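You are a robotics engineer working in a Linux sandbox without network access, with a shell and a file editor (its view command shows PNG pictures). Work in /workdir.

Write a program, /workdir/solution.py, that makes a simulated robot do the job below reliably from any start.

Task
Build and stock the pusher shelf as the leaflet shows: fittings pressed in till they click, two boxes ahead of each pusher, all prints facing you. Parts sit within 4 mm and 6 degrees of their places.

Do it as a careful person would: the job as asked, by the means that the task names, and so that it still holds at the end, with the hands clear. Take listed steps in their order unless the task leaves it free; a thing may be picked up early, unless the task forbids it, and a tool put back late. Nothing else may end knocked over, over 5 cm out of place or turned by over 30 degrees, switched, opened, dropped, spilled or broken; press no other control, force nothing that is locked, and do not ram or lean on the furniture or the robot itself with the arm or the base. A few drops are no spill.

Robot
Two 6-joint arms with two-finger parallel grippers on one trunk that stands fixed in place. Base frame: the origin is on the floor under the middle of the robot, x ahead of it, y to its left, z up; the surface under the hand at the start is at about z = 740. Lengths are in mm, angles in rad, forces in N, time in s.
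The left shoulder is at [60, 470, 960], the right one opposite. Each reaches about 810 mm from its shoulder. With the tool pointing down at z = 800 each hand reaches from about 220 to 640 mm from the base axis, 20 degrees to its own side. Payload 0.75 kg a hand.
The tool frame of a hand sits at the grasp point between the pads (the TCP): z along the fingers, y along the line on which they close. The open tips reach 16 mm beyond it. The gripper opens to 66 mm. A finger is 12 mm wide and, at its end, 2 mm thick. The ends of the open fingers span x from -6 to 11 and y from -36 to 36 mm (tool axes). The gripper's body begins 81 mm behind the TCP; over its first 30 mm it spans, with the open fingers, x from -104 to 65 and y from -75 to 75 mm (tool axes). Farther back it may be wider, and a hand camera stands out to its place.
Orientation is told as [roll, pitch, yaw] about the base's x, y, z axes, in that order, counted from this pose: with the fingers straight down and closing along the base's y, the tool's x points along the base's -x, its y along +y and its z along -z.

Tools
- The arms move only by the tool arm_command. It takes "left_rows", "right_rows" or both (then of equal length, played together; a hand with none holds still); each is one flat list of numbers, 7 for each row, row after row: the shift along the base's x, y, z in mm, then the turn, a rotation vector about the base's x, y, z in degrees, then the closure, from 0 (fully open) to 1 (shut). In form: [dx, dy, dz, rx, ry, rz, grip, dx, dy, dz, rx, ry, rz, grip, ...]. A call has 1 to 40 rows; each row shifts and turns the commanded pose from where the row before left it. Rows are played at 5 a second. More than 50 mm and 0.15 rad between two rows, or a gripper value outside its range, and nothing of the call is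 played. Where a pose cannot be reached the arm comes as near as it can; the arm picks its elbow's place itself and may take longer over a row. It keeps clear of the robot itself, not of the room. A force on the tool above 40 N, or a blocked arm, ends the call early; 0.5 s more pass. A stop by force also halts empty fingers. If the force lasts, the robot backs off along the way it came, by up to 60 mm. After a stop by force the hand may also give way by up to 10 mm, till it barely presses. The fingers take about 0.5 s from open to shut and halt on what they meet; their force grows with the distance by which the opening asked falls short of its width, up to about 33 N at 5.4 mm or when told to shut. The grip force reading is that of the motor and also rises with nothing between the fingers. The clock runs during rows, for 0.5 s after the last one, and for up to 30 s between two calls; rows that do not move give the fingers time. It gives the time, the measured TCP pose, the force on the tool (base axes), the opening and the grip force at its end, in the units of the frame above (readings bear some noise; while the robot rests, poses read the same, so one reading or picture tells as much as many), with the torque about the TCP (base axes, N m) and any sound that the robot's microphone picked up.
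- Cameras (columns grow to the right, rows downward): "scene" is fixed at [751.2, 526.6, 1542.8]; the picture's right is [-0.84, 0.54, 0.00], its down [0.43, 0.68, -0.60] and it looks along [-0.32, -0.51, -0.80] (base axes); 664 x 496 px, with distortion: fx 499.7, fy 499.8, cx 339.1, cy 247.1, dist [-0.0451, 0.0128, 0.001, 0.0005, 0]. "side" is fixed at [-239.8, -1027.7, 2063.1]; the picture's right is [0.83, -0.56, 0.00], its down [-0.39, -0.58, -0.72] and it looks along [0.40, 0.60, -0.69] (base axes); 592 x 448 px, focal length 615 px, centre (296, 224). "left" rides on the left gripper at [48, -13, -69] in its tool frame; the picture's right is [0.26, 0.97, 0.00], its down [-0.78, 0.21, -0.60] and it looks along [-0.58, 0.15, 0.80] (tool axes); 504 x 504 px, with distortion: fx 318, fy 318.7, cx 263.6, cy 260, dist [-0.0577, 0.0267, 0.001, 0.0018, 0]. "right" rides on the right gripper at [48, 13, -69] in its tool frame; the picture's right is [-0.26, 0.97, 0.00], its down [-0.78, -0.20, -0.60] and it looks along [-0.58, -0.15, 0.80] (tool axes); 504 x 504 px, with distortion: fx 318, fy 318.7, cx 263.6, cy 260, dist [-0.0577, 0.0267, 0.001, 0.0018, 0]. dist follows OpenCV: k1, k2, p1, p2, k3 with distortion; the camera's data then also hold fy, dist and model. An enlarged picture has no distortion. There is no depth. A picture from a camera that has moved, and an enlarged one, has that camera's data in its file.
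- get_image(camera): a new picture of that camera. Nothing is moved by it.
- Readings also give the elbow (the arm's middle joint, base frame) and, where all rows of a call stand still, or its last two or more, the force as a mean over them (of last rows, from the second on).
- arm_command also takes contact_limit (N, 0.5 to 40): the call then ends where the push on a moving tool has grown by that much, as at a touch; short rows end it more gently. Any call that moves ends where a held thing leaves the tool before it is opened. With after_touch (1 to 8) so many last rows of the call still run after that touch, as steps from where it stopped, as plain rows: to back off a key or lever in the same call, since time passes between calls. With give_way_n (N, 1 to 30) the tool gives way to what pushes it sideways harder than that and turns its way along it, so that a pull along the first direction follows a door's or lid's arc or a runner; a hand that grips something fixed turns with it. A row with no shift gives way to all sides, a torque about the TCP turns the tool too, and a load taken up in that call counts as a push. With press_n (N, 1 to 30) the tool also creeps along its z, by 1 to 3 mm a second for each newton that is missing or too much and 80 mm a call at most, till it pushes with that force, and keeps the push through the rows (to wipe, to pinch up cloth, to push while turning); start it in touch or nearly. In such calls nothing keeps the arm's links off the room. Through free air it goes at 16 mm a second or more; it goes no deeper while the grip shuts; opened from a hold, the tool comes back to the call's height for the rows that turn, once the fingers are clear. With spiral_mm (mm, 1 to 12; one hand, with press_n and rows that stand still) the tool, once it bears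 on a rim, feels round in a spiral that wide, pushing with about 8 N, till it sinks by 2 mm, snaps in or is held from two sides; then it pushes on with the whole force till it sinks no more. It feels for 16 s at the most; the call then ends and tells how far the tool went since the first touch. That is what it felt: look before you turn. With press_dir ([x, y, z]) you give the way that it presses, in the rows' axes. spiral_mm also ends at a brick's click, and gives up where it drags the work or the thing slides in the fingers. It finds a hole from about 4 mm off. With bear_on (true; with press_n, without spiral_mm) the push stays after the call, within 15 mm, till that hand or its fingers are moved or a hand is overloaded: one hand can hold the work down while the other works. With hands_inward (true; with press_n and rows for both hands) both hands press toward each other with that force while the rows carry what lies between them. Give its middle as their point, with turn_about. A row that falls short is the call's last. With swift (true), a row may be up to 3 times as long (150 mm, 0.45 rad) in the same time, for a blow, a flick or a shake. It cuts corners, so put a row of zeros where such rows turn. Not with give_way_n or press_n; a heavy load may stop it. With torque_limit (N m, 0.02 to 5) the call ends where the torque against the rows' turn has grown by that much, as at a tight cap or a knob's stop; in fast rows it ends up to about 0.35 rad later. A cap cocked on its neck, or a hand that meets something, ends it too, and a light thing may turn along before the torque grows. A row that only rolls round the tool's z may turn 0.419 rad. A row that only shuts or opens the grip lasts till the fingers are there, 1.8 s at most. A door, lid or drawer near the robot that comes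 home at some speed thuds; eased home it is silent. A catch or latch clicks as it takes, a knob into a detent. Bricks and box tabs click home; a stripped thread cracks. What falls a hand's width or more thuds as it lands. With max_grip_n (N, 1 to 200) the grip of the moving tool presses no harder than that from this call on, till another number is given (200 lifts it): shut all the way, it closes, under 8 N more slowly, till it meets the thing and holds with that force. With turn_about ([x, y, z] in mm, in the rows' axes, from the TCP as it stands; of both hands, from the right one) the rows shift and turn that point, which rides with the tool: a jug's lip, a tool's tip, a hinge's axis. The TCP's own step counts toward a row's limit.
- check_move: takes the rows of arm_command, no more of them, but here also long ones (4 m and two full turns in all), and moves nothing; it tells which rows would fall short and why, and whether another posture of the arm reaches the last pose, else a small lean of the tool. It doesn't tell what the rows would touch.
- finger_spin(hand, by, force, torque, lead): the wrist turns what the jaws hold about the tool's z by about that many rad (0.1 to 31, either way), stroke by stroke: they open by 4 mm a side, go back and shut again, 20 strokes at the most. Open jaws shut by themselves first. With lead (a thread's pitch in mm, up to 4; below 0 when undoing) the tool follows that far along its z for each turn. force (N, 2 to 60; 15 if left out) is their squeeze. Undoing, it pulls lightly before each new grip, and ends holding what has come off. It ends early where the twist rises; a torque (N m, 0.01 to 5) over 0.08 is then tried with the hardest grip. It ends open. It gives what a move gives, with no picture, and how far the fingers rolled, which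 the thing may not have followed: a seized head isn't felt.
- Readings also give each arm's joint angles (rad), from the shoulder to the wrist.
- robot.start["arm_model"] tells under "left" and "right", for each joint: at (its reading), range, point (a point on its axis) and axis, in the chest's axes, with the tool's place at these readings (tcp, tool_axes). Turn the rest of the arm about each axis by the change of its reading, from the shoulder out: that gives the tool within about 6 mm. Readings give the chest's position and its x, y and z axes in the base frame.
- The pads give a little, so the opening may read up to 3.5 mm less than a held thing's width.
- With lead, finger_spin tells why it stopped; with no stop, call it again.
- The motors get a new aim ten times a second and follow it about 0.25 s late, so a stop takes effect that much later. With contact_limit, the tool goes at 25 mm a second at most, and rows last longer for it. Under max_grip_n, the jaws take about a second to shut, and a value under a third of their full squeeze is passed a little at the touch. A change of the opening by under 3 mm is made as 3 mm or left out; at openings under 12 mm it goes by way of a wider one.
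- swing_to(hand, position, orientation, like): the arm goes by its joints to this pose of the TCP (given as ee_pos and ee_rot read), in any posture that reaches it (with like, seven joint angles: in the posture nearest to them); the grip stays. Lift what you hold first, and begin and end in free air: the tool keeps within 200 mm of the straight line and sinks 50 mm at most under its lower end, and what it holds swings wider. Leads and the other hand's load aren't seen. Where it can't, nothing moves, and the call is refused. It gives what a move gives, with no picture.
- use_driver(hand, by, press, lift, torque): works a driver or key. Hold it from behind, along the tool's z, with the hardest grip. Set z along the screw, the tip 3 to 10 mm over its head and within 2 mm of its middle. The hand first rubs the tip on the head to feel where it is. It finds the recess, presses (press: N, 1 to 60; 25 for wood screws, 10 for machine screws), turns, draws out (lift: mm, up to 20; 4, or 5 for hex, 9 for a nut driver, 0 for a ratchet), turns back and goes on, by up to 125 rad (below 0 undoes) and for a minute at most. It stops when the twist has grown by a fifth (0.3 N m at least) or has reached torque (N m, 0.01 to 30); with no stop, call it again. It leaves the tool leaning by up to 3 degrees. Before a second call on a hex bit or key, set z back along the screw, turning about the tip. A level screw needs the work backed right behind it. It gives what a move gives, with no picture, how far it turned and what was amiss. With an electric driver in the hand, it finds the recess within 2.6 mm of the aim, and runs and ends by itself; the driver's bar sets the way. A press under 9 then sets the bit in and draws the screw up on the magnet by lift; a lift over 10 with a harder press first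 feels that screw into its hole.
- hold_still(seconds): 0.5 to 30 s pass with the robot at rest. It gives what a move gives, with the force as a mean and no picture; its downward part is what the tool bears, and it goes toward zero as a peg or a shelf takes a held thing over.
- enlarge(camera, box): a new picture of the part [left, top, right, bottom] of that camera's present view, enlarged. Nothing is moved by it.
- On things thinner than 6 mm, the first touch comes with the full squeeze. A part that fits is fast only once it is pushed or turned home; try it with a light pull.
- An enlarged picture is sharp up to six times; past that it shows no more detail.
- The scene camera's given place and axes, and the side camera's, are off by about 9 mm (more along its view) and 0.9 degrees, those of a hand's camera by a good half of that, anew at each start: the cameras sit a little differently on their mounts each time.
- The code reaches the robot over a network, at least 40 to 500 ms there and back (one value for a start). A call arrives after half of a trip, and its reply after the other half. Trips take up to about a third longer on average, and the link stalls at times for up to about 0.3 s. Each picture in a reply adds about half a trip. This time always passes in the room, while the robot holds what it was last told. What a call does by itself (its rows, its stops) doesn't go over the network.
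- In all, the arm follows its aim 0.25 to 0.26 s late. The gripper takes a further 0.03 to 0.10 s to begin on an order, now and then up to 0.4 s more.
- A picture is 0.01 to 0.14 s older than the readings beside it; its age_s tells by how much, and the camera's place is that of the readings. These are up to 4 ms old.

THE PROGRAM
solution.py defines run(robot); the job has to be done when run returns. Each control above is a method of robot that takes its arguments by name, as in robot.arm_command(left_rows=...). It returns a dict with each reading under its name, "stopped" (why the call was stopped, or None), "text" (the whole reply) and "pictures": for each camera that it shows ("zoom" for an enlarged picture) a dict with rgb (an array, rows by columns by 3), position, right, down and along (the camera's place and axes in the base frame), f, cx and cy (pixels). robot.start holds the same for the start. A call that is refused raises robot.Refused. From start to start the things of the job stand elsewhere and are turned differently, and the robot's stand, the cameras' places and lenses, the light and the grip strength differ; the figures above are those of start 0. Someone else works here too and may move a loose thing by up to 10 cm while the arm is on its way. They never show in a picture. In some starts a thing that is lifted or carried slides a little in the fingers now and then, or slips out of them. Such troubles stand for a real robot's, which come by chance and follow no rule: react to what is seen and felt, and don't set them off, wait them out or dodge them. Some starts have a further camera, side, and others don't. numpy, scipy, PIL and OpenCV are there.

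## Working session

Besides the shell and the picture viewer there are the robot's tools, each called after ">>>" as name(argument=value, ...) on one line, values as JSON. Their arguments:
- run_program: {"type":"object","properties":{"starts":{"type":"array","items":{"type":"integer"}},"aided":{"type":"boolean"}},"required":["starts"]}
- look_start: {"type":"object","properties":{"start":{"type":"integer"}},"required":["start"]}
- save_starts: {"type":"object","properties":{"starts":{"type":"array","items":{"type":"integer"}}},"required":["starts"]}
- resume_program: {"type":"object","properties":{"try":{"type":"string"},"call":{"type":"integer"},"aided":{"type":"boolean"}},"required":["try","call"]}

Start 0 reads:
time: 0.0
left_ee_pos: [336.7, 105.9, 995.0]
left_ee_rot: [0.017, 0.014, -0.003]
left_contact_force: [-0.8, -1.0, -0.5]
left_torque: [-0.02, 0.0, -0.02]
left_width: 65.9
left_finger_force: 0.0
left_joint angles: [0.922, 0.365, 0.0, 1.288, 0.0, 1.511, 0.916]
left_elbow: [158.0, 340.9, 1218.8]
right_ee_pos: [316.5, -157.1, 1032.4]
right_ee_rot: [-0.016, 0.014, 0.003]
right_contact_force: [0.2, 0.0, -0.1]
right_torque: [-0.02, 0.0, 0.0]
right_width: 65.9
right_finger_force: 0.0
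right_joint angles: [0.883, 0.169, 0.0, 1.447, 0.002, 1.548, 0.88]
right_elbow: [129.0, -386.0, 1246.0]
chest position: [0.0, 0.0, 959.9]
chest axes: [[1.0, 0.0, 0.0], [0.0, 1.0, 0.0], [0.0, 0.0, 1.0]]
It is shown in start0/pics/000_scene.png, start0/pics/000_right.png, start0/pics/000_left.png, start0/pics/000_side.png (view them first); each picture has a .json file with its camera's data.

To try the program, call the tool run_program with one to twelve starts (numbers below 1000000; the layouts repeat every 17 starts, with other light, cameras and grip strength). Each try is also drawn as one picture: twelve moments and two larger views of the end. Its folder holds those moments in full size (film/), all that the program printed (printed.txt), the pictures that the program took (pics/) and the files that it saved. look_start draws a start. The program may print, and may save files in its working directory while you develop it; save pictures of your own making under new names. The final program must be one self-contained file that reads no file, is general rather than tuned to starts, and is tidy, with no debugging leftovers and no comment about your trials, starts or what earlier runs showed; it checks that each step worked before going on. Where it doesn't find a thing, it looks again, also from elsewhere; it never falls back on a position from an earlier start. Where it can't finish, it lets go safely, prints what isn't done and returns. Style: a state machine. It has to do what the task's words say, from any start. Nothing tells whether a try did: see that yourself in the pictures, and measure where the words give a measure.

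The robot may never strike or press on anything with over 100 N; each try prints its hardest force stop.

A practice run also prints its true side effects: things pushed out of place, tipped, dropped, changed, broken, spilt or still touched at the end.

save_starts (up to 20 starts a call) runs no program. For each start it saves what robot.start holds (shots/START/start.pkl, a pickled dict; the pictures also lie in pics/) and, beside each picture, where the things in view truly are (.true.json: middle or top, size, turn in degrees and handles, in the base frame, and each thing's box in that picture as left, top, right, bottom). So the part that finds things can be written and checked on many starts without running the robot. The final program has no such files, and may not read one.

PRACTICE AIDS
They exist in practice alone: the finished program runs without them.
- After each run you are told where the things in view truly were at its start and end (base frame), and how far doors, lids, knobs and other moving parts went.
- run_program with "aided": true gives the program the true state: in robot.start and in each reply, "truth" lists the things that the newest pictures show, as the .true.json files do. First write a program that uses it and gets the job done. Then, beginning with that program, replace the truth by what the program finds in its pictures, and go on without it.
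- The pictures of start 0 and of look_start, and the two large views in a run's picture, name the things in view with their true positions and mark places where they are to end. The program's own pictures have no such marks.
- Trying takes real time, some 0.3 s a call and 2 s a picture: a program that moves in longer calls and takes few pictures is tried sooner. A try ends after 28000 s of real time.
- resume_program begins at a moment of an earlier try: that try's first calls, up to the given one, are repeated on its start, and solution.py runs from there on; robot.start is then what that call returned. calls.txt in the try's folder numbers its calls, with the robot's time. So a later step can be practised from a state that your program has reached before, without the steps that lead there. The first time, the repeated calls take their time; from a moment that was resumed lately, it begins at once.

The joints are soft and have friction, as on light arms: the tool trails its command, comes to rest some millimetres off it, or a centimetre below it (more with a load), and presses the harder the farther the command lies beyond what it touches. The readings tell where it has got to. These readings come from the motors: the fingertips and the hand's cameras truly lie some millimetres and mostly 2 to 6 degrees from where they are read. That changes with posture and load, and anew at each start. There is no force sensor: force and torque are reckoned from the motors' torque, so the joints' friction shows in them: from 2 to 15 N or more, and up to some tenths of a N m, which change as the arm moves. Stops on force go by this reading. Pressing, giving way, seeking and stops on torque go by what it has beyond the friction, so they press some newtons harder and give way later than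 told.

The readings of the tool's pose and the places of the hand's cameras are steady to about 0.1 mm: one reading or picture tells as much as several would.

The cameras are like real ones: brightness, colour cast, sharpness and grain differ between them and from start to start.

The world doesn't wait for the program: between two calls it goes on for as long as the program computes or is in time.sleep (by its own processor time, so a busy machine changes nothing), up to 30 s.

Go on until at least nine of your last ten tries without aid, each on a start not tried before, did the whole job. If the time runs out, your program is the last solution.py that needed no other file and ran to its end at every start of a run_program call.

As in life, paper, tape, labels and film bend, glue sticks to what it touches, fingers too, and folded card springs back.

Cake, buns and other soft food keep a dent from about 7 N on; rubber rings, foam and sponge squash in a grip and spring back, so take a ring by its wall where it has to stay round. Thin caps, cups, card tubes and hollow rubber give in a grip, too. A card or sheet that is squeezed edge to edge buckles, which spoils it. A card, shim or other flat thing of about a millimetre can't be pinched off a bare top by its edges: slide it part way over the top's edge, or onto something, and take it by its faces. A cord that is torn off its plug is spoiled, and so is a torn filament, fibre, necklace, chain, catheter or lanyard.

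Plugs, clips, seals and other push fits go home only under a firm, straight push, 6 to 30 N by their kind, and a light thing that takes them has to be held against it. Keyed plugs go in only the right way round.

```bash
cd /workdir; ls -laR . | head -60; cat start0/pics/*.json; nproc; free -g; python3 -V; pip list 2>/dev/null
```

```text
.:
total 16
drwxr-xr-x  4 agent agent 4096 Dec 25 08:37 .
drwxr-xr-x 22 root  root  4096 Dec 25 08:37 ..
drwxr-xr-x  2 agent agent 4096 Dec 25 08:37 pics
drwxr-xr-x  3 agent agent 4096 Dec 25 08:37 start0

./pics:
total 8
drwxr-xr-x 2 agent agent 4096 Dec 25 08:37 .
drwxr-xr-x 4 agent agent 4096 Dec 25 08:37 ..

./start0:
total 12
drwxr-xr-x 3 agent agent 4096 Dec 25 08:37 .
drwxr-xr-x 4 agent agent 4096 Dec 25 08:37 ..
drwxr-xr-x 2 agent agent 4096 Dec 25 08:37 pics

./start0/pics:
total 1584
drwxr-xr-x 2 agent agent   4096 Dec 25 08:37 .
drwxr-xr-x 3 agent agent   4096 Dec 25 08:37 ..
-rw-r--r-- 1 agent agent    272 Jan  1  1970 000_left.json
-rw-r--r-- 1 agent agent 305266 Jan  1  1970 000_left.png
-rw-r--r-- 1 agent agent    275 Jan  1  1970 000_right.json
-rw-r--r-- 1 agent agent 385612 Jan  1  1970 000_right.png
-rw-r--r-- 1 agent agent    272 Jan  1  1970 000_scene.json
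-rw-r--r-- 1 agent agent 465037 Jan  1  1970 000_scene.png
-rw-r--r-- 1 agent agent    195 Jan  1  1970 000_side.json
-rw-r--r-- 1 agent agent 430149 Jan  1  1970 000_side.png
{"position": [289.4, 92.3, 1064.2], "right": [-0.2524, 0.9674, 0.0211], "down": [0.7847, 0.1919, 0.5894], "along": [0.5661, 0.1653, -0.8075], "f": 318.0, "cx": 263.6, "cy": 260.0, "fy": 318.7, "dist": [-0.0577, 0.0267, 0.001, 0.0018, 0], "model": "radial", "age_s": 0.018}{"position": [270.6, -142.3, 1102.2], "right": [0.252, 0.9676, -0.0183], "down": [0.7847, -0.1932, 0.5891], "along": [0.5664, -0.1628, -0.8079], "f": 318.0, "cx": 263.6, "cy": 260.0, "fy": 318.7, "dist": [-0.0577, 0.0267, 0.001, 0.0018, 0], "model": "radial", "age_s": 0.047}{"position": [751.2, 526.6, 1542.8], "right": [-0.8445, 0.5356, 0.0], "down": [0.4289, 0.6762, -0.599], "along": [-0.3208, -0.5058, -0.8007], "f": 499.7, "cx": 339.1, "cy": 247.1, "fy": 499.8, "dist": [-0.0451, 0.0128, 0.001, 0.0005, 0], "model": "radial", "age_s": 0.044}{"position": [-239.8, -1027.7, 2063.1], "right": [0.8278, -0.5611, 0.0], "down": [-0.39, -0.5753, -0.719], "along": [0.4034, 0.5952, -0.695], "f": 615.4, "cx": 296.0, "cy": 224.0, "age_s": 0.048}2
               total        used        free      shared  buff/cache   available
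Mem:               3           0           3           0           0           3
Swap:              0           0           0
Python 3.13.15
```

View /workdir/start0/pics/000_scene.png

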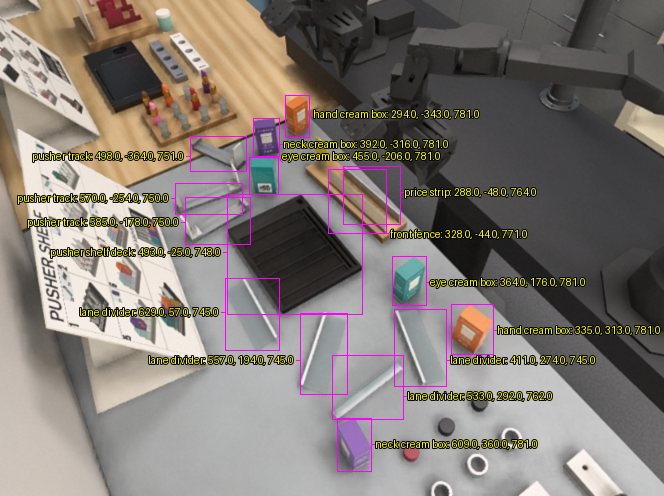

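View /workdir/start0/pics/000_right.png

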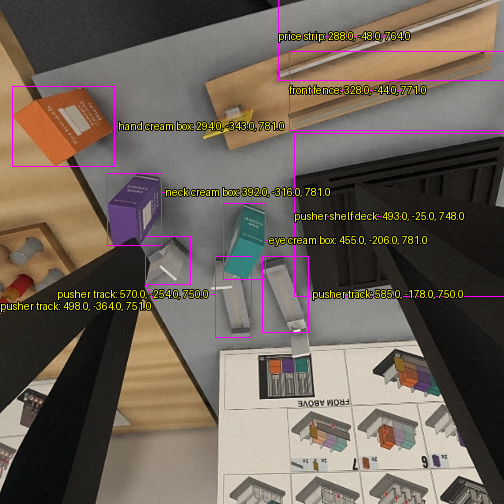

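View /workdir/start0/pics/000_left.png

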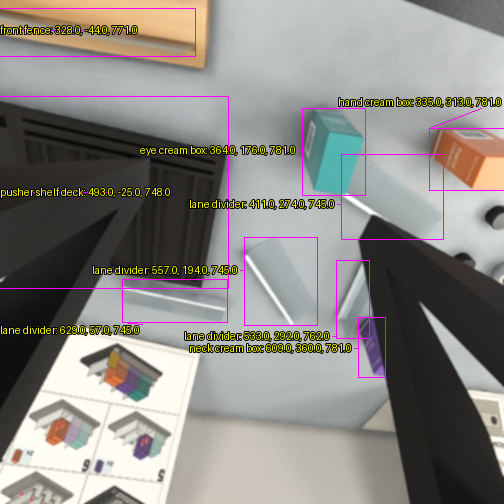

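View /workdir/start0/pics/000_side.png

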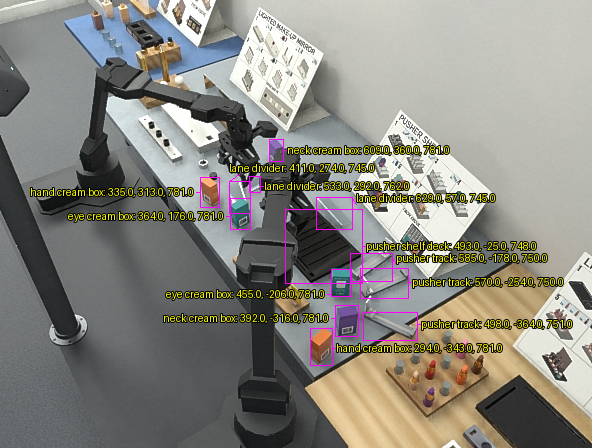

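>>> save_starts(starts=[0,1,2,3,4,5,6,7,8,9,10,11,12,13,14,15,16])

```text
shots/0: start.pkl, pics/000_scene.true.json, pics/000_right.true.json, pics/000_left.true.json, pics/000_side.true.json
shots/1: start.pkl, pics/000_scene.true.json, pics/000_right.true.json, pics/000_left.true.json, pics/000_side.true.json
shots/2: start.pkl, pics/000_scene.true.json, pics/000_right.true.json, pics/000_left.true.json, pics/000_side.true.json
shots/3: start.pkl, pics/000_scene.true.json, pics/000_right.true.json, pics/000_left.true.json, pics/000_side.true.json
shots/4: start.pkl, pics/000_scene.true.json, pics/000_right.true.json, pics/000_left.true.json, pics/000_side.true.json
shots/5: start.pkl, pics/000_scene.true.json, pics/000_right.true.json, pics/000_left.true.json, pics/000_side.true.json
shots/6: start.pkl, pics/000_scene.true.json, pics/000_right.true.json, pics/000_left.true.json, pics/000_side.true.json
shots/7: start.pkl, pics/000_scene.true.json, pics/000_right.true.json, pics/000_left.true.json, pics/000_side.true.json
shots/8: start.pkl, pics/000_scene.true.json, pics/000_right.true.json, pics/000_left.true.json, pics/000_side.true.json
shots/9: start.pkl, pics/000_scene.true.json, pics/000_right.true.json, pics/000_left.true.json, pics/000_side.true.json
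shots/10: start.pkl, pics/000_scene.true.json, pics/000_right.true.json, pics/000_left.true.json, pics/000_side.true.json
shots/11: start.pkl, pics/000_scene.true.json, pics/000_right.true.json, pics/000_left.true.json, pics/000_side.true.json
shots/12: start.pkl, pics/000_scene.true.json, pics/000_right.true.json, pics/000_left.true.json, pics/000_side.true.json
shots/13: start.pkl, pics/000_scene.true.json, pics/000_right.true.json, pics/000_left.true.json, pics/000_side.true.json
shots/14: start.pkl, pics/000_scene.true.json, pics/000_right.true.json, pics/000_left.true.json, pics/000_side.true.json
shots/15: start.pkl, pics/000_scene.true.json, pics/000_right.true.json, pics/000_left.true.json, pics/000_side.true.json
shots/16: start.pkl, pics/000_scene.true.json, pics/000_right.true.json, pics/000_left.true.json, pics/000_side.true.json
```

```bash
cd /workdir; ls -R shots | head -40; python3 -c "import numpy, scipy, cv2, PIL; print(numpy.__version__, scipy.__version__, cv2.__version__, PIL.__version__)"; python3 -c "import matplotlib"; python3 -c "import torch"; python3 -c "import numba"; python3 -c "import sklearn"; which gcc g++ cc; ls $(python3 -c "import numpy,os;print(os.path.dirname(os.path.dirname(numpy.__file__)))")
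```

```text
shots:
0
1
10
11
12
13
14
15
16
2
3
4
5
6
7
8
9

shots/0:
pics
start.pkl

shots/0/pics:
000_left.json
000_left.png
000_left.true.json
000_right.json
000_right.png
000_right.true.json
000_scene.json
000_scene.png
000_scene.true.json
000_side.json
000_side.png
000_side.true.json

shots/1:
pics
start.pkl
2.3.5 1.16.1 4.12.0 12.3.0
OpenGL
PIL
__pycache__
absl
absl_py-2.2.2.dist-info
etils
etils-1.12.0.dist-info
fsspec
fsspec-2024.12.0.dist-info
glfw
glfw-2.10.0.dist-info
importlib_resources
importlib_resources-6.4.4.dist-info
mujoco
mujoco-3.10.0.dist-info
mujoco.libs
numpy
numpy-2.3.5.dist-info
numpy.libs
pillow-12.3.0.dist-info
pillow.libs
pyopengl-3.1.10.dist-info
scipy
scipy-1.16.1.dist-info
scipy.libs
typing_extensions-4.15.0.dist-info
typing_extensions.py
zipp
zipp-3.21.0.dist-infoTraceback (most recent call last):
  File "<string>", line 1, in <module>
    import matplotlib
ModuleNotFoundError: No module named 'matplotlib'
Traceback (most recent call last):
  File "<string>", line 1, in <module>
    import torch
ModuleNotFoundError: No module named 'torch'
Traceback (most recent call last):
  File "<string>", line 1, in <module>
    import numba
ModuleNotFoundError: No module named 'numba'
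Traceback (most recent call last):
  File "<string>", line 1, in <module>
    import sklearn
ModuleNotFoundError: No module named 'sklearn'
which: no gcc in (/usr/local/sbin:/usr/local/bin:/usr/sbin:/usr/bin:/sbin:/bin)
which: no g++ in (/usr/local/sbin:/usr/local/bin:/usr/sbin:/usr/bin:/sbin:/bin)
which: no cc in (/usr/local/sbin:/usr/local/bin:/usr/sbin:/usr/bin:/sbin:/bin)
```

```bash
cd /workdir; cat shots/0/pics/000_scene.true.json; echo; python3 -c "
import pickle
s=pickle.load(open('shots/0/start.pkl','rb'))
for k,v in s.items():
    if k=='pictures':
        for c,p in v.items(): print(c,{a:(b.shape if a=='rgb' else b) for a,b in p.items()})
    else: print(k,':',v)
"
```

```text
{"time_s": 0.0, "things": [{"name": "pusher shelf deck", "centre": [493.0, -25.0, 748.0], "size": [228.0, 177.0, 16.0], "yaw": -90.0, "tilt": 0, "foot_top_z": [740.0, 756.0], "box": [227, 194, 362, 314]}, {"name": "eye cream box", "centre": [364.0, 176.0, 781.0], "size": [48.0, 28.0, 82.0], "yaw": -174.0, "tilt": 0, "foot_top_z": [740.0, 822.0], "box": [392, 256, 426, 305]}, {"name": "eye cream box", "centre": [455.0, -206.0, 781.0], "size": [48.0, 28.0, 82.0], "yaw": -36.0, "tilt": 0, "foot_top_z": [740.0, 822.0], "box": [249, 157, 278, 194]}, {"name": "neck cream box", "centre": [609.0, 360.0, 781.0], "size": [48.0, 28.0, 82.0], "yaw": 85.0, "tilt": 0, "foot_top_z": [740.0, 822.0], "box": [337, 418, 371, 471]}, {"name": "neck cream box", "centre": [392.0, -316.0, 781.0], "size": [48.0, 28.0, 82.0], "yaw": 159.0, "tilt": 0, "foot_top_z": [740.0, 822.0], "box": [253, 118, 279, 156]}, {"name": "hand cream box", "centre": [335.0, 313.0, 781.0], "size": [48.0, 28.0, 82.0], "yaw": 103.0, "tilt": 0, "foot_top_z": [740.0, 822.0], "box": [451, 304, 493, 354]}, {"name": "hand cream box", "centre":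 [294.0, -343.0, 781.0], "size": [48.0, 28.0, 82.0], "yaw": -167.0, "tilt": 0, "foot_top_z": [740.0, 822.0], "box": [285, 95, 309, 137]}, {"name": "price strip", "centre": [288.0, -48.0, 764.0], "size": [180.0, 3.0, 36.0], "yaw": -84.0, "tilt": 0, "foot_top_z": [746.0, 782.0], "box": [343, 166, 400, 224]}, {"name": "lane divider", "centre": [557.0, 194.0, 745.0], "size": [14.0, 140.0, 44.0], "yaw": 132.0, "tilt": 98, "foot_top_z": [735.0, 755.0], "box": [300, 313, 347, 394]}, {"name": "lane divider", "centre": [629.0, 57.0, 745.0], "size": [14.0, 140.0, 44.0], "yaw": -3.0, "tilt": 98, "foot_top_z": [735.0, 755.0], "box": [225, 278, 279, 350]}, {"name": "lane divider", "centre": [411.0, 274.0, 745.0], "size": [14.0, 140.0, 44.0], "yaw": 162.0, "tilt": 98, "foot_top_z": [735.0, 755.0], "box": [394, 309, 446, 386]}, {"name": "lane divider", "centre": [533.0, 292.0, 762.0], "size": [14.0, 140.0, 44.0], "yaw": -86.0, "tilt": 0, "foot_top_z": [740.0, 784.0], "box": [332, 355, 403, 419]}, {"name": "front fence", "centre": [328.0, -44.0, 771.0], "size": [180.0, 4.0, 55.0], "yaw": -84.0, "tilt": 0, "foot_top_z": [744.0, 799.0], "box": [328, 169, 386, 233]}, {"name": "pusher track", "centre": [585.0, -178.0, 750.0], "size": [30.0, 140.0, 21.0], "yaw": 97.0, "tilt": 0, "foot_top_z": [740.0, 761.0], "box": [185, 197, 250, 244]}, {"name": "pusher track", "centre": [570.0, -254.0, 750.0], "size": [30.0, 140.0, 21.0], "yaw": -96.0, "tilt": 0, "foot_top_z": [740.0, 761.0], "box": [175, 183, 242, 214]}, {"name": "pusher track", "centre": [498.0, -364.0, 751.0], "size": [30.0, 140.0, 21.0], "yaw": -155.0, "tilt": 0, "foot_top_z": [740.0, 761.0], "box": [190, 136, 246, 171]}]}
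stopped : None
text : time: 0.0
left_ee_pos: [336.7, 105.9, 995.0]
left_ee_rot: [0.017, 0.014, -0.003]
left_contact_force: [-0.8, -1.0, -0.5]
left_torque: [-0.02, 0.0, -0.02]
left_width: 65.9
left_finger_force: 0.0
left_joint angles: [0.922, 0.365, 0.0, 1.288, 0.0, 1.511, 0.916]
left_elbow: [158.0, 340.9, 1218.8]
right_ee_pos: [316.5, -157.1, 1032.4]
right_ee_rot: [-0.016, 0.014, 0.003]
right_contact_force: [0.2, 0.0, -0.1]
right_torque: [-0.02, 0.0, 0.0]
right_width: 65.9
right_finger_force: 0.0
right_joint angles: [0.883, 0.169, 0.0, 1.447, 0.002, 1.548, 0.88]
right_elbow: [129.0, -386.0, 1246.0]
chest position: [0.0, 0.0, 959.9]
chest axes: [[1.0, 0.0, 0.0], [0.0, 1.0, 0.0], [0.0, 0.0, 1.0]]
time : 0.0
left_ee_pos : [336.7, 105.9, 995.0]
left_ee_rot : [0.017, 0.014, -0.003]
left_contact_force : [-0.8, -1.0, -0.5]
left_torque : [-0.02, 0.0, -0.02]
left_width : 65.9
left_finger_force : 0.0
left_joint angles : [0.922, 0.365, 0.0, 1.288, 0.0, 1.511, 0.916]
left_elbow : [158.0, 340.9, 1218.8]
right_ee_pos : [316.5, -157.1, 1032.4]
right_ee_rot : [-0.016, 0.014, 0.003]
right_contact_force : [0.2, 0.0, -0.1]
right_torque : [-0.02, 0.0, 0.0]
right_width : 65.9
right_finger_force : 0.0
right_joint angles : [0.883, 0.169, 0.0, 1.447, 0.002, 1.548, 0.88]
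right_elbow : [129.0, -386.0, 1246.0]
chest position : [0.0, 0.0, 959.9]
chest axes : [[1.0, 0.0, 0.0], [0.0, 1.0, 0.0], [0.0, 0.0, 1.0]]
scene {'position': array([ 751.2,  526.6, 1542.8]), 'right': array([-0.8445,  0.5356,  0.    ]), 'down': array([ 0.4289,  0.6762, -0.599 ]), 'along': array([-0.3208, -0.5058, -0.8007]), 'f': 499.7, 'cx': 339.1, 'cy': 247.1, 'fy': 499.8, 'dist': array([-0.0451,  0.0128,  0.001 ,  0.0005,  0.    ]), 'model': 'radial', 'age_s': 0.044, 'rgb': (496, 664, 3)}
right {'position': array([ 270.6, -142.3, 1102.2]), 'right': array([ 0.252 ,  0.9676, -0.0183]), 'down': array([ 0.7847, -0.1932,  0.5891]), 'along': array([ 0.5664, -0.1628, -0.8079]), 'f': 318.0, 'cx': 263.6, 'cy': 260.0, 'fy': 318.7, 'dist': array([-0.0577,  0.0267,  0.001 ,  0.0018,  0.    ]), 'model': 'radial', 'age_s': 0.047, 'rgb': (504, 504, 3)}
left {'position': array([ 289.4,   92.3, 1064.2]), 'right': array([-0.2524,  0.9674,  0.0211]), 'down': array([0.7847, 0.1919, 0.5894]), 'along': array([ 0.5661,  0.1653, -0.8075]), 'f': 318.0, 'cx': 263.6, 'cy': 260.0, 'fy': 318.7, 'dist': array([-0.0577,  0.0267,  0.001 ,  0.0018,  0.    ]), 'model': 'radial', 'age_s': 0.018, 'rgb': (504, 504, 3)}
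side {'position': array([ -239.8, -1027.7,  2063.1]), 'right': array([ 0.8278, -0.5611,  0.    ]), 'down': array([-0.39  , -0.5753, -0.719 ]), 'along': array([ 0.4034,  0.5952, -0.695 ]), 'f': 615.4, 'cx': 296.0, 'cy': 224.0, 'age_s': 0.048, 'rgb': (448, 592, 3)}
arm_model : {'left': {'at': [0.92084, 0.36477, 0.0, 1.28735, 0.0007, 1.51233, 0.91665], 'range': [[-3.05433, 3.05433], [-1.81514, 1.22173], [0.0, 0.0], [0.03491, 3.10669], [-3.05433, 3.05433], [-1.8326, 2.19911], [-3.05433, 3.05433]], 'point': [[60.0, 470.0, -48.0], [60.0, 470.0, 0.0], [60.0, 470.0, 0.0], [158.4, 340.5, 259.0], [279.1, 181.8, 242.8], [339.4, 102.5, 234.7], [337.9, 104.3, 130.0]], 'axis': [[0.0, 0.0, -1.0], [0.7961, 0.6052, 0.0], [0.0, 0.0, 0.0], [0.7961, 0.6052, 0.0], [-0.6032, 0.7935, 0.0812], [0.7961, 0.6052, -0.0007], [0.0143, -0.0177, 0.9997]], 'slides': [False, False, False, False, False, False, False], 'tcp': [336.6, 106.0, 35.0], 'tool_axes': [[-0.9999, 0.0031, 0.0136], [0.0034, 0.9998, 0.0176], [-0.0136, 0.0177, -0.9998]]}, 'right': {'at': [0.88383, 0.16895, 0.0, 1.4467, 0.00105, 1.54758, 0.87877], 'range': [[-3.05433, 3.05433], [-1.81514, 1.22173], [0.0, 0.0], [0.03491, 3.10669], [-3.05433, 3.05433], [-1.8326, 2.19911], [-3.05433, 3.05433]], 'point': [[60.0, -470.0, -48.1], [60.0, -470.0, 0.0], [60.0, -470.0, 0.0], [129.2, -385.6, 285.7], [255.9, -231.1, 276.8], [319.3, -153.9, 272.3], [317.8, -155.6, 167.6]], 'axis': [[0.0, 0.0, 1.0], [-0.7732, 0.6342, 0.0], [0.0, 0.0, 0.0], [-0.7732, 0.6342, 0.0], [0.6336, 0.7724, -0.0448], [-0.7731, 0.6343, 0.001], [-0.0145, -0.016, -0.9998]], 'slides': [False, False, False, False, False, False, False], 'tcp': [316.5, -157.1, 72.6], 'tool_axes': [[-0.9999, -0.004, 0.0138], [-0.0043, 0.9999, -0.016], [-0.0137, -0.016, -0.9998]]}}
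```

```bash
cd /workdir; cat > solution.py <<'E'
import numpy as np
from PIL import Image
def run(robot):
    for i,(cam,box) in enumerate([('scene',[0,110,230,390]),('scene',[160,80,420,330]),('scene',[200,240,500,480]),('side',[350,100,520,290]),('right',[200,330,504,504]),('left',[0,330,220,504]),('scene',[290,140,420,260]),('scene',[160,120,290,260])]):
        r=robot.enlarge(camera=cam,box=box)
        print(r['text'])
        p=r['pictures']['zoom']
        print({a:(b.shape if a=='rgb' else b) for a,b in p.items()})
E
```

```text
(no output)
```

>>> run_program(starts=[0], aided=true)

```text
start 0: the program ran to its end; ended at 3 s after 8 calls; force stops 0; side effects: none; picture: runs/002_start0/film.png
truly, at the start (base frame, mm): pusher shelf deck middle [493.0, -25.0, 748.0], turned -90.0 degrees; eye cream box middle [364.0, 176.0, 781.0], turned -174.0 degrees; eye cream box middle [455.0, -206.0, 781.0], turned -36.0 degrees; neck cream box middle [609.0, 360.0, 781.0], turned 85.0 degrees; neck cream box middle [392.0, -316.0, 781.0], turned 159.0 degrees; hand cream box middle [335.0, 313.0, 781.0], turned 103.0 degrees; hand cream box middle [294.0, -343.0, 781.0], turned -167.0 degrees; price strip middle [288.0, -48.0, 764.0], turned -84.0 degrees; lane divider middle [557.0, 194.0, 745.0], turned 132.0 degrees; lane divider middle [629.0, 57.0, 745.0], turned -3.0 degrees; lane divider middle [411.0, 274.0, 745.0], turned 162.0 degrees; lane divider middle [533.0, 292.0, 762.0], turned -86.0 degrees; front fence middle [328.0, -44.0, 771.0], turned -84.0 degrees; pusher track middle [585.0, -178.0, 750.0], turned 97.0 degrees; pusher track middle [570.0, -254.0, 750.0], turned -96.0 degrees; pusher track middle [498.0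, -364.0, 751.0], turned -155.0 degrees
truly, at the end (base frame, mm): pusher shelf deck middle [493.0, -25.0, 748.0], turned -90.0 degrees; eye cream box middle [364.0, 176.0, 781.0], turned -174.0 degrees; eye cream box middle [455.0, -206.0, 781.0], turned -36.0 degrees; neck cream box middle [609.0, 360.0, 781.0], turned 85.0 degrees; neck cream box middle [392.0, -316.0, 781.0], turned 159.0 degrees; hand cream box middle [335.0, 313.0, 781.0], turned 103.0 degrees; hand cream box middle [294.0, -343.0, 781.0], turned -167.0 degrees; price strip middle [288.0, -48.0, 764.0], turned -84.0 degrees; lane divider middle [557.0, 194.0, 745.0], turned 132.0 degrees; lane divider middle [629.0, 57.0, 745.0], turned -3.0 degrees; lane divider middle [411.0, 274.0, 745.0], turned 162.0 degrees; lane divider middle [533.0, 292.0, 762.0], turned -86.0 degrees; front fence middle [328.0, -44.0, 771.0], turned -84.0 degrees; pusher track middle [585.0, -178.0, 750.0], turned 97.0 degrees; pusher track middle [570.0, -254.0, 750.0], turned -96.0 degrees; pusher track middle [498.0, -364.0, 751.0], turned -155.0 degrees
1.74 times; it has an f, cx and cy of its own
{'position': array([ 751.2,  526.6, 1542.8]), 'right': array([-0.8445,  0.5356,  0.    ]), 'down': array([ 0.4289,  0.6762, -0.599 ]), 'along': array([-0.3208, -0.5058, -0.8007]), 'f': 869.2, 'cx': 607.8, 'cy': 244.4, 'age_s': 0.017, 'rgb': (498, 664, 3)}
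1.97 times; it has an f, cx and cy of its own
{'position': array([ 751.2,  526.6, 1542.8]), 'right': array([-0.8445,  0.5356,  0.    ]), 'down': array([ 0.4289,  0.6762, -0.599 ]), 'along': array([-0.3208, -0.5058, -0.8007]), 'f': 985.8, 'cx': 430.3, 'cy': 333.5, 'age_s': 0.039, 'rgb': (498, 664, 3)}
2.05 times; it has an f, cx and cy of its own
{'position': array([ 751.2,  526.6, 1542.8]), 'right': array([-0.8445,  0.5356,  0.    ]), 'down': array([ 0.4289,  0.6762, -0.599 ]), 'along': array([-0.3208, -0.5058, -0.8007]), 'f': 1025.4, 'cx': 309.3, 'cy': 14.6, 'age_s': 0.037, 'rgb': (498, 664, 3)}
2.36 times; it has an f, cx and cy of its own
{'position': array([ -239.8, -1027.7,  2063.1]), 'right': array([ 0.8278, -0.5611,  0.    ]), 'down': array([-0.39  , -0.5753, -0.719 ]), 'along': array([ 0.4034,  0.5952, -0.695 ]), 'f': 1451.1, 'cx': -31.7, 'cy': 292.4, 'age_s': 0.02, 'rgb': (448, 592, 3)}
1.62 times; it has an f, cx and cy of its own
{'position': array([ 270.7, -141.8, 1102.2]), 'right': array([ 0.2522,  0.9676, -0.0148]), 'down': array([ 0.7843, -0.1954,  0.5889]), 'along': array([ 0.5668, -0.16  , -0.8081]), 'f': 513.8, 'cx': 106.0, 'cy': 57.9, 'age_s': 0.042, 'rgb': (504, 504, 3)}
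2.20 times; it has an f, cx and cy of its own
{'position': array([ 289.5,   92.2, 1064.2]), 'right': array([-0.2524,  0.9675,  0.02  ]), 'down': array([0.7843, 0.1925, 0.5898]), 'along': array([ 0.5667,  0.1645, -0.8073]), 'f': 698.7, 'cx': 600.1, 'cy': -100.5, 'age_s': 0.024, 'rgb': (504, 504, 3)}
4.14 times; it has an f, cx and cy of its own
{'position': array([ 751.2,  526.6, 1542.8]), 'right': array([-0.8445,  0.5356,  0.    ]), 'down': array([ 0.4289,  0.6762, -0.599 ]), 'along': array([-0.3208, -0.5058, -0.8007]), 'f': 2067.2, 'cx': 265.9, 'cy': 444.3, 'age_s': 0.029, 'rgb': (498, 664, 3)}
3.52 times; it has an f, cx and cy of its own
{'position': array([ 751.2,  526.6, 1542.8]), 'right': array([-0.8445,  0.5356,  0.    ]), 'down': array([ 0.4289,  0.6762, -0.599 ]), 'along': array([-0.3208, -0.5058, -0.8007]), 'f': 1761.1, 'cx': 737.1, 'cy': 452.3, 'age_s': 0.041, 'rgb': (498, 664, 3)}
```

```bash
cd /workdir; ls -R runs; cat runs/002_start0/calls.txt
```

```text
runs:
002_start0

runs/002_start0:
calls.txt
film
film.png
pics
printed.txt
solution.py

runs/002_start0/film:
00_0s.png
01_0s.png
02_0s.png
03_0s.png
04_0s.png
05_0s.png
06_3s.png
07_3s.png
08_3s.png
09_3s.png
10_3s.png
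11_3s.png

runs/002_start0/pics:
000_left.json
000_left.png
000_right.json
000_right.png
000_scene.json
000_scene.png
000_side.json
000_side.png
001_zoom.json
001_zoom.png
002_zoom.json
002_zoom.png
003_zoom.json
003_zoom.png
004_zoom.json
004_zoom.png
005_zoom.json
005_zoom.png
006_zoom.json
006_zoom.png
007_zoom.json
007_zoom.png
008_zoom.json
008_zoom.png
1 0.1 s enlarge
2 0.5 s enlarge
3 0.9 s enlarge
4 1.3 s enlarge
5 1.7 s enlarge
6 2.1 s enlarge
7 2.5 s enlarge
8 2.8 s enlarge
```

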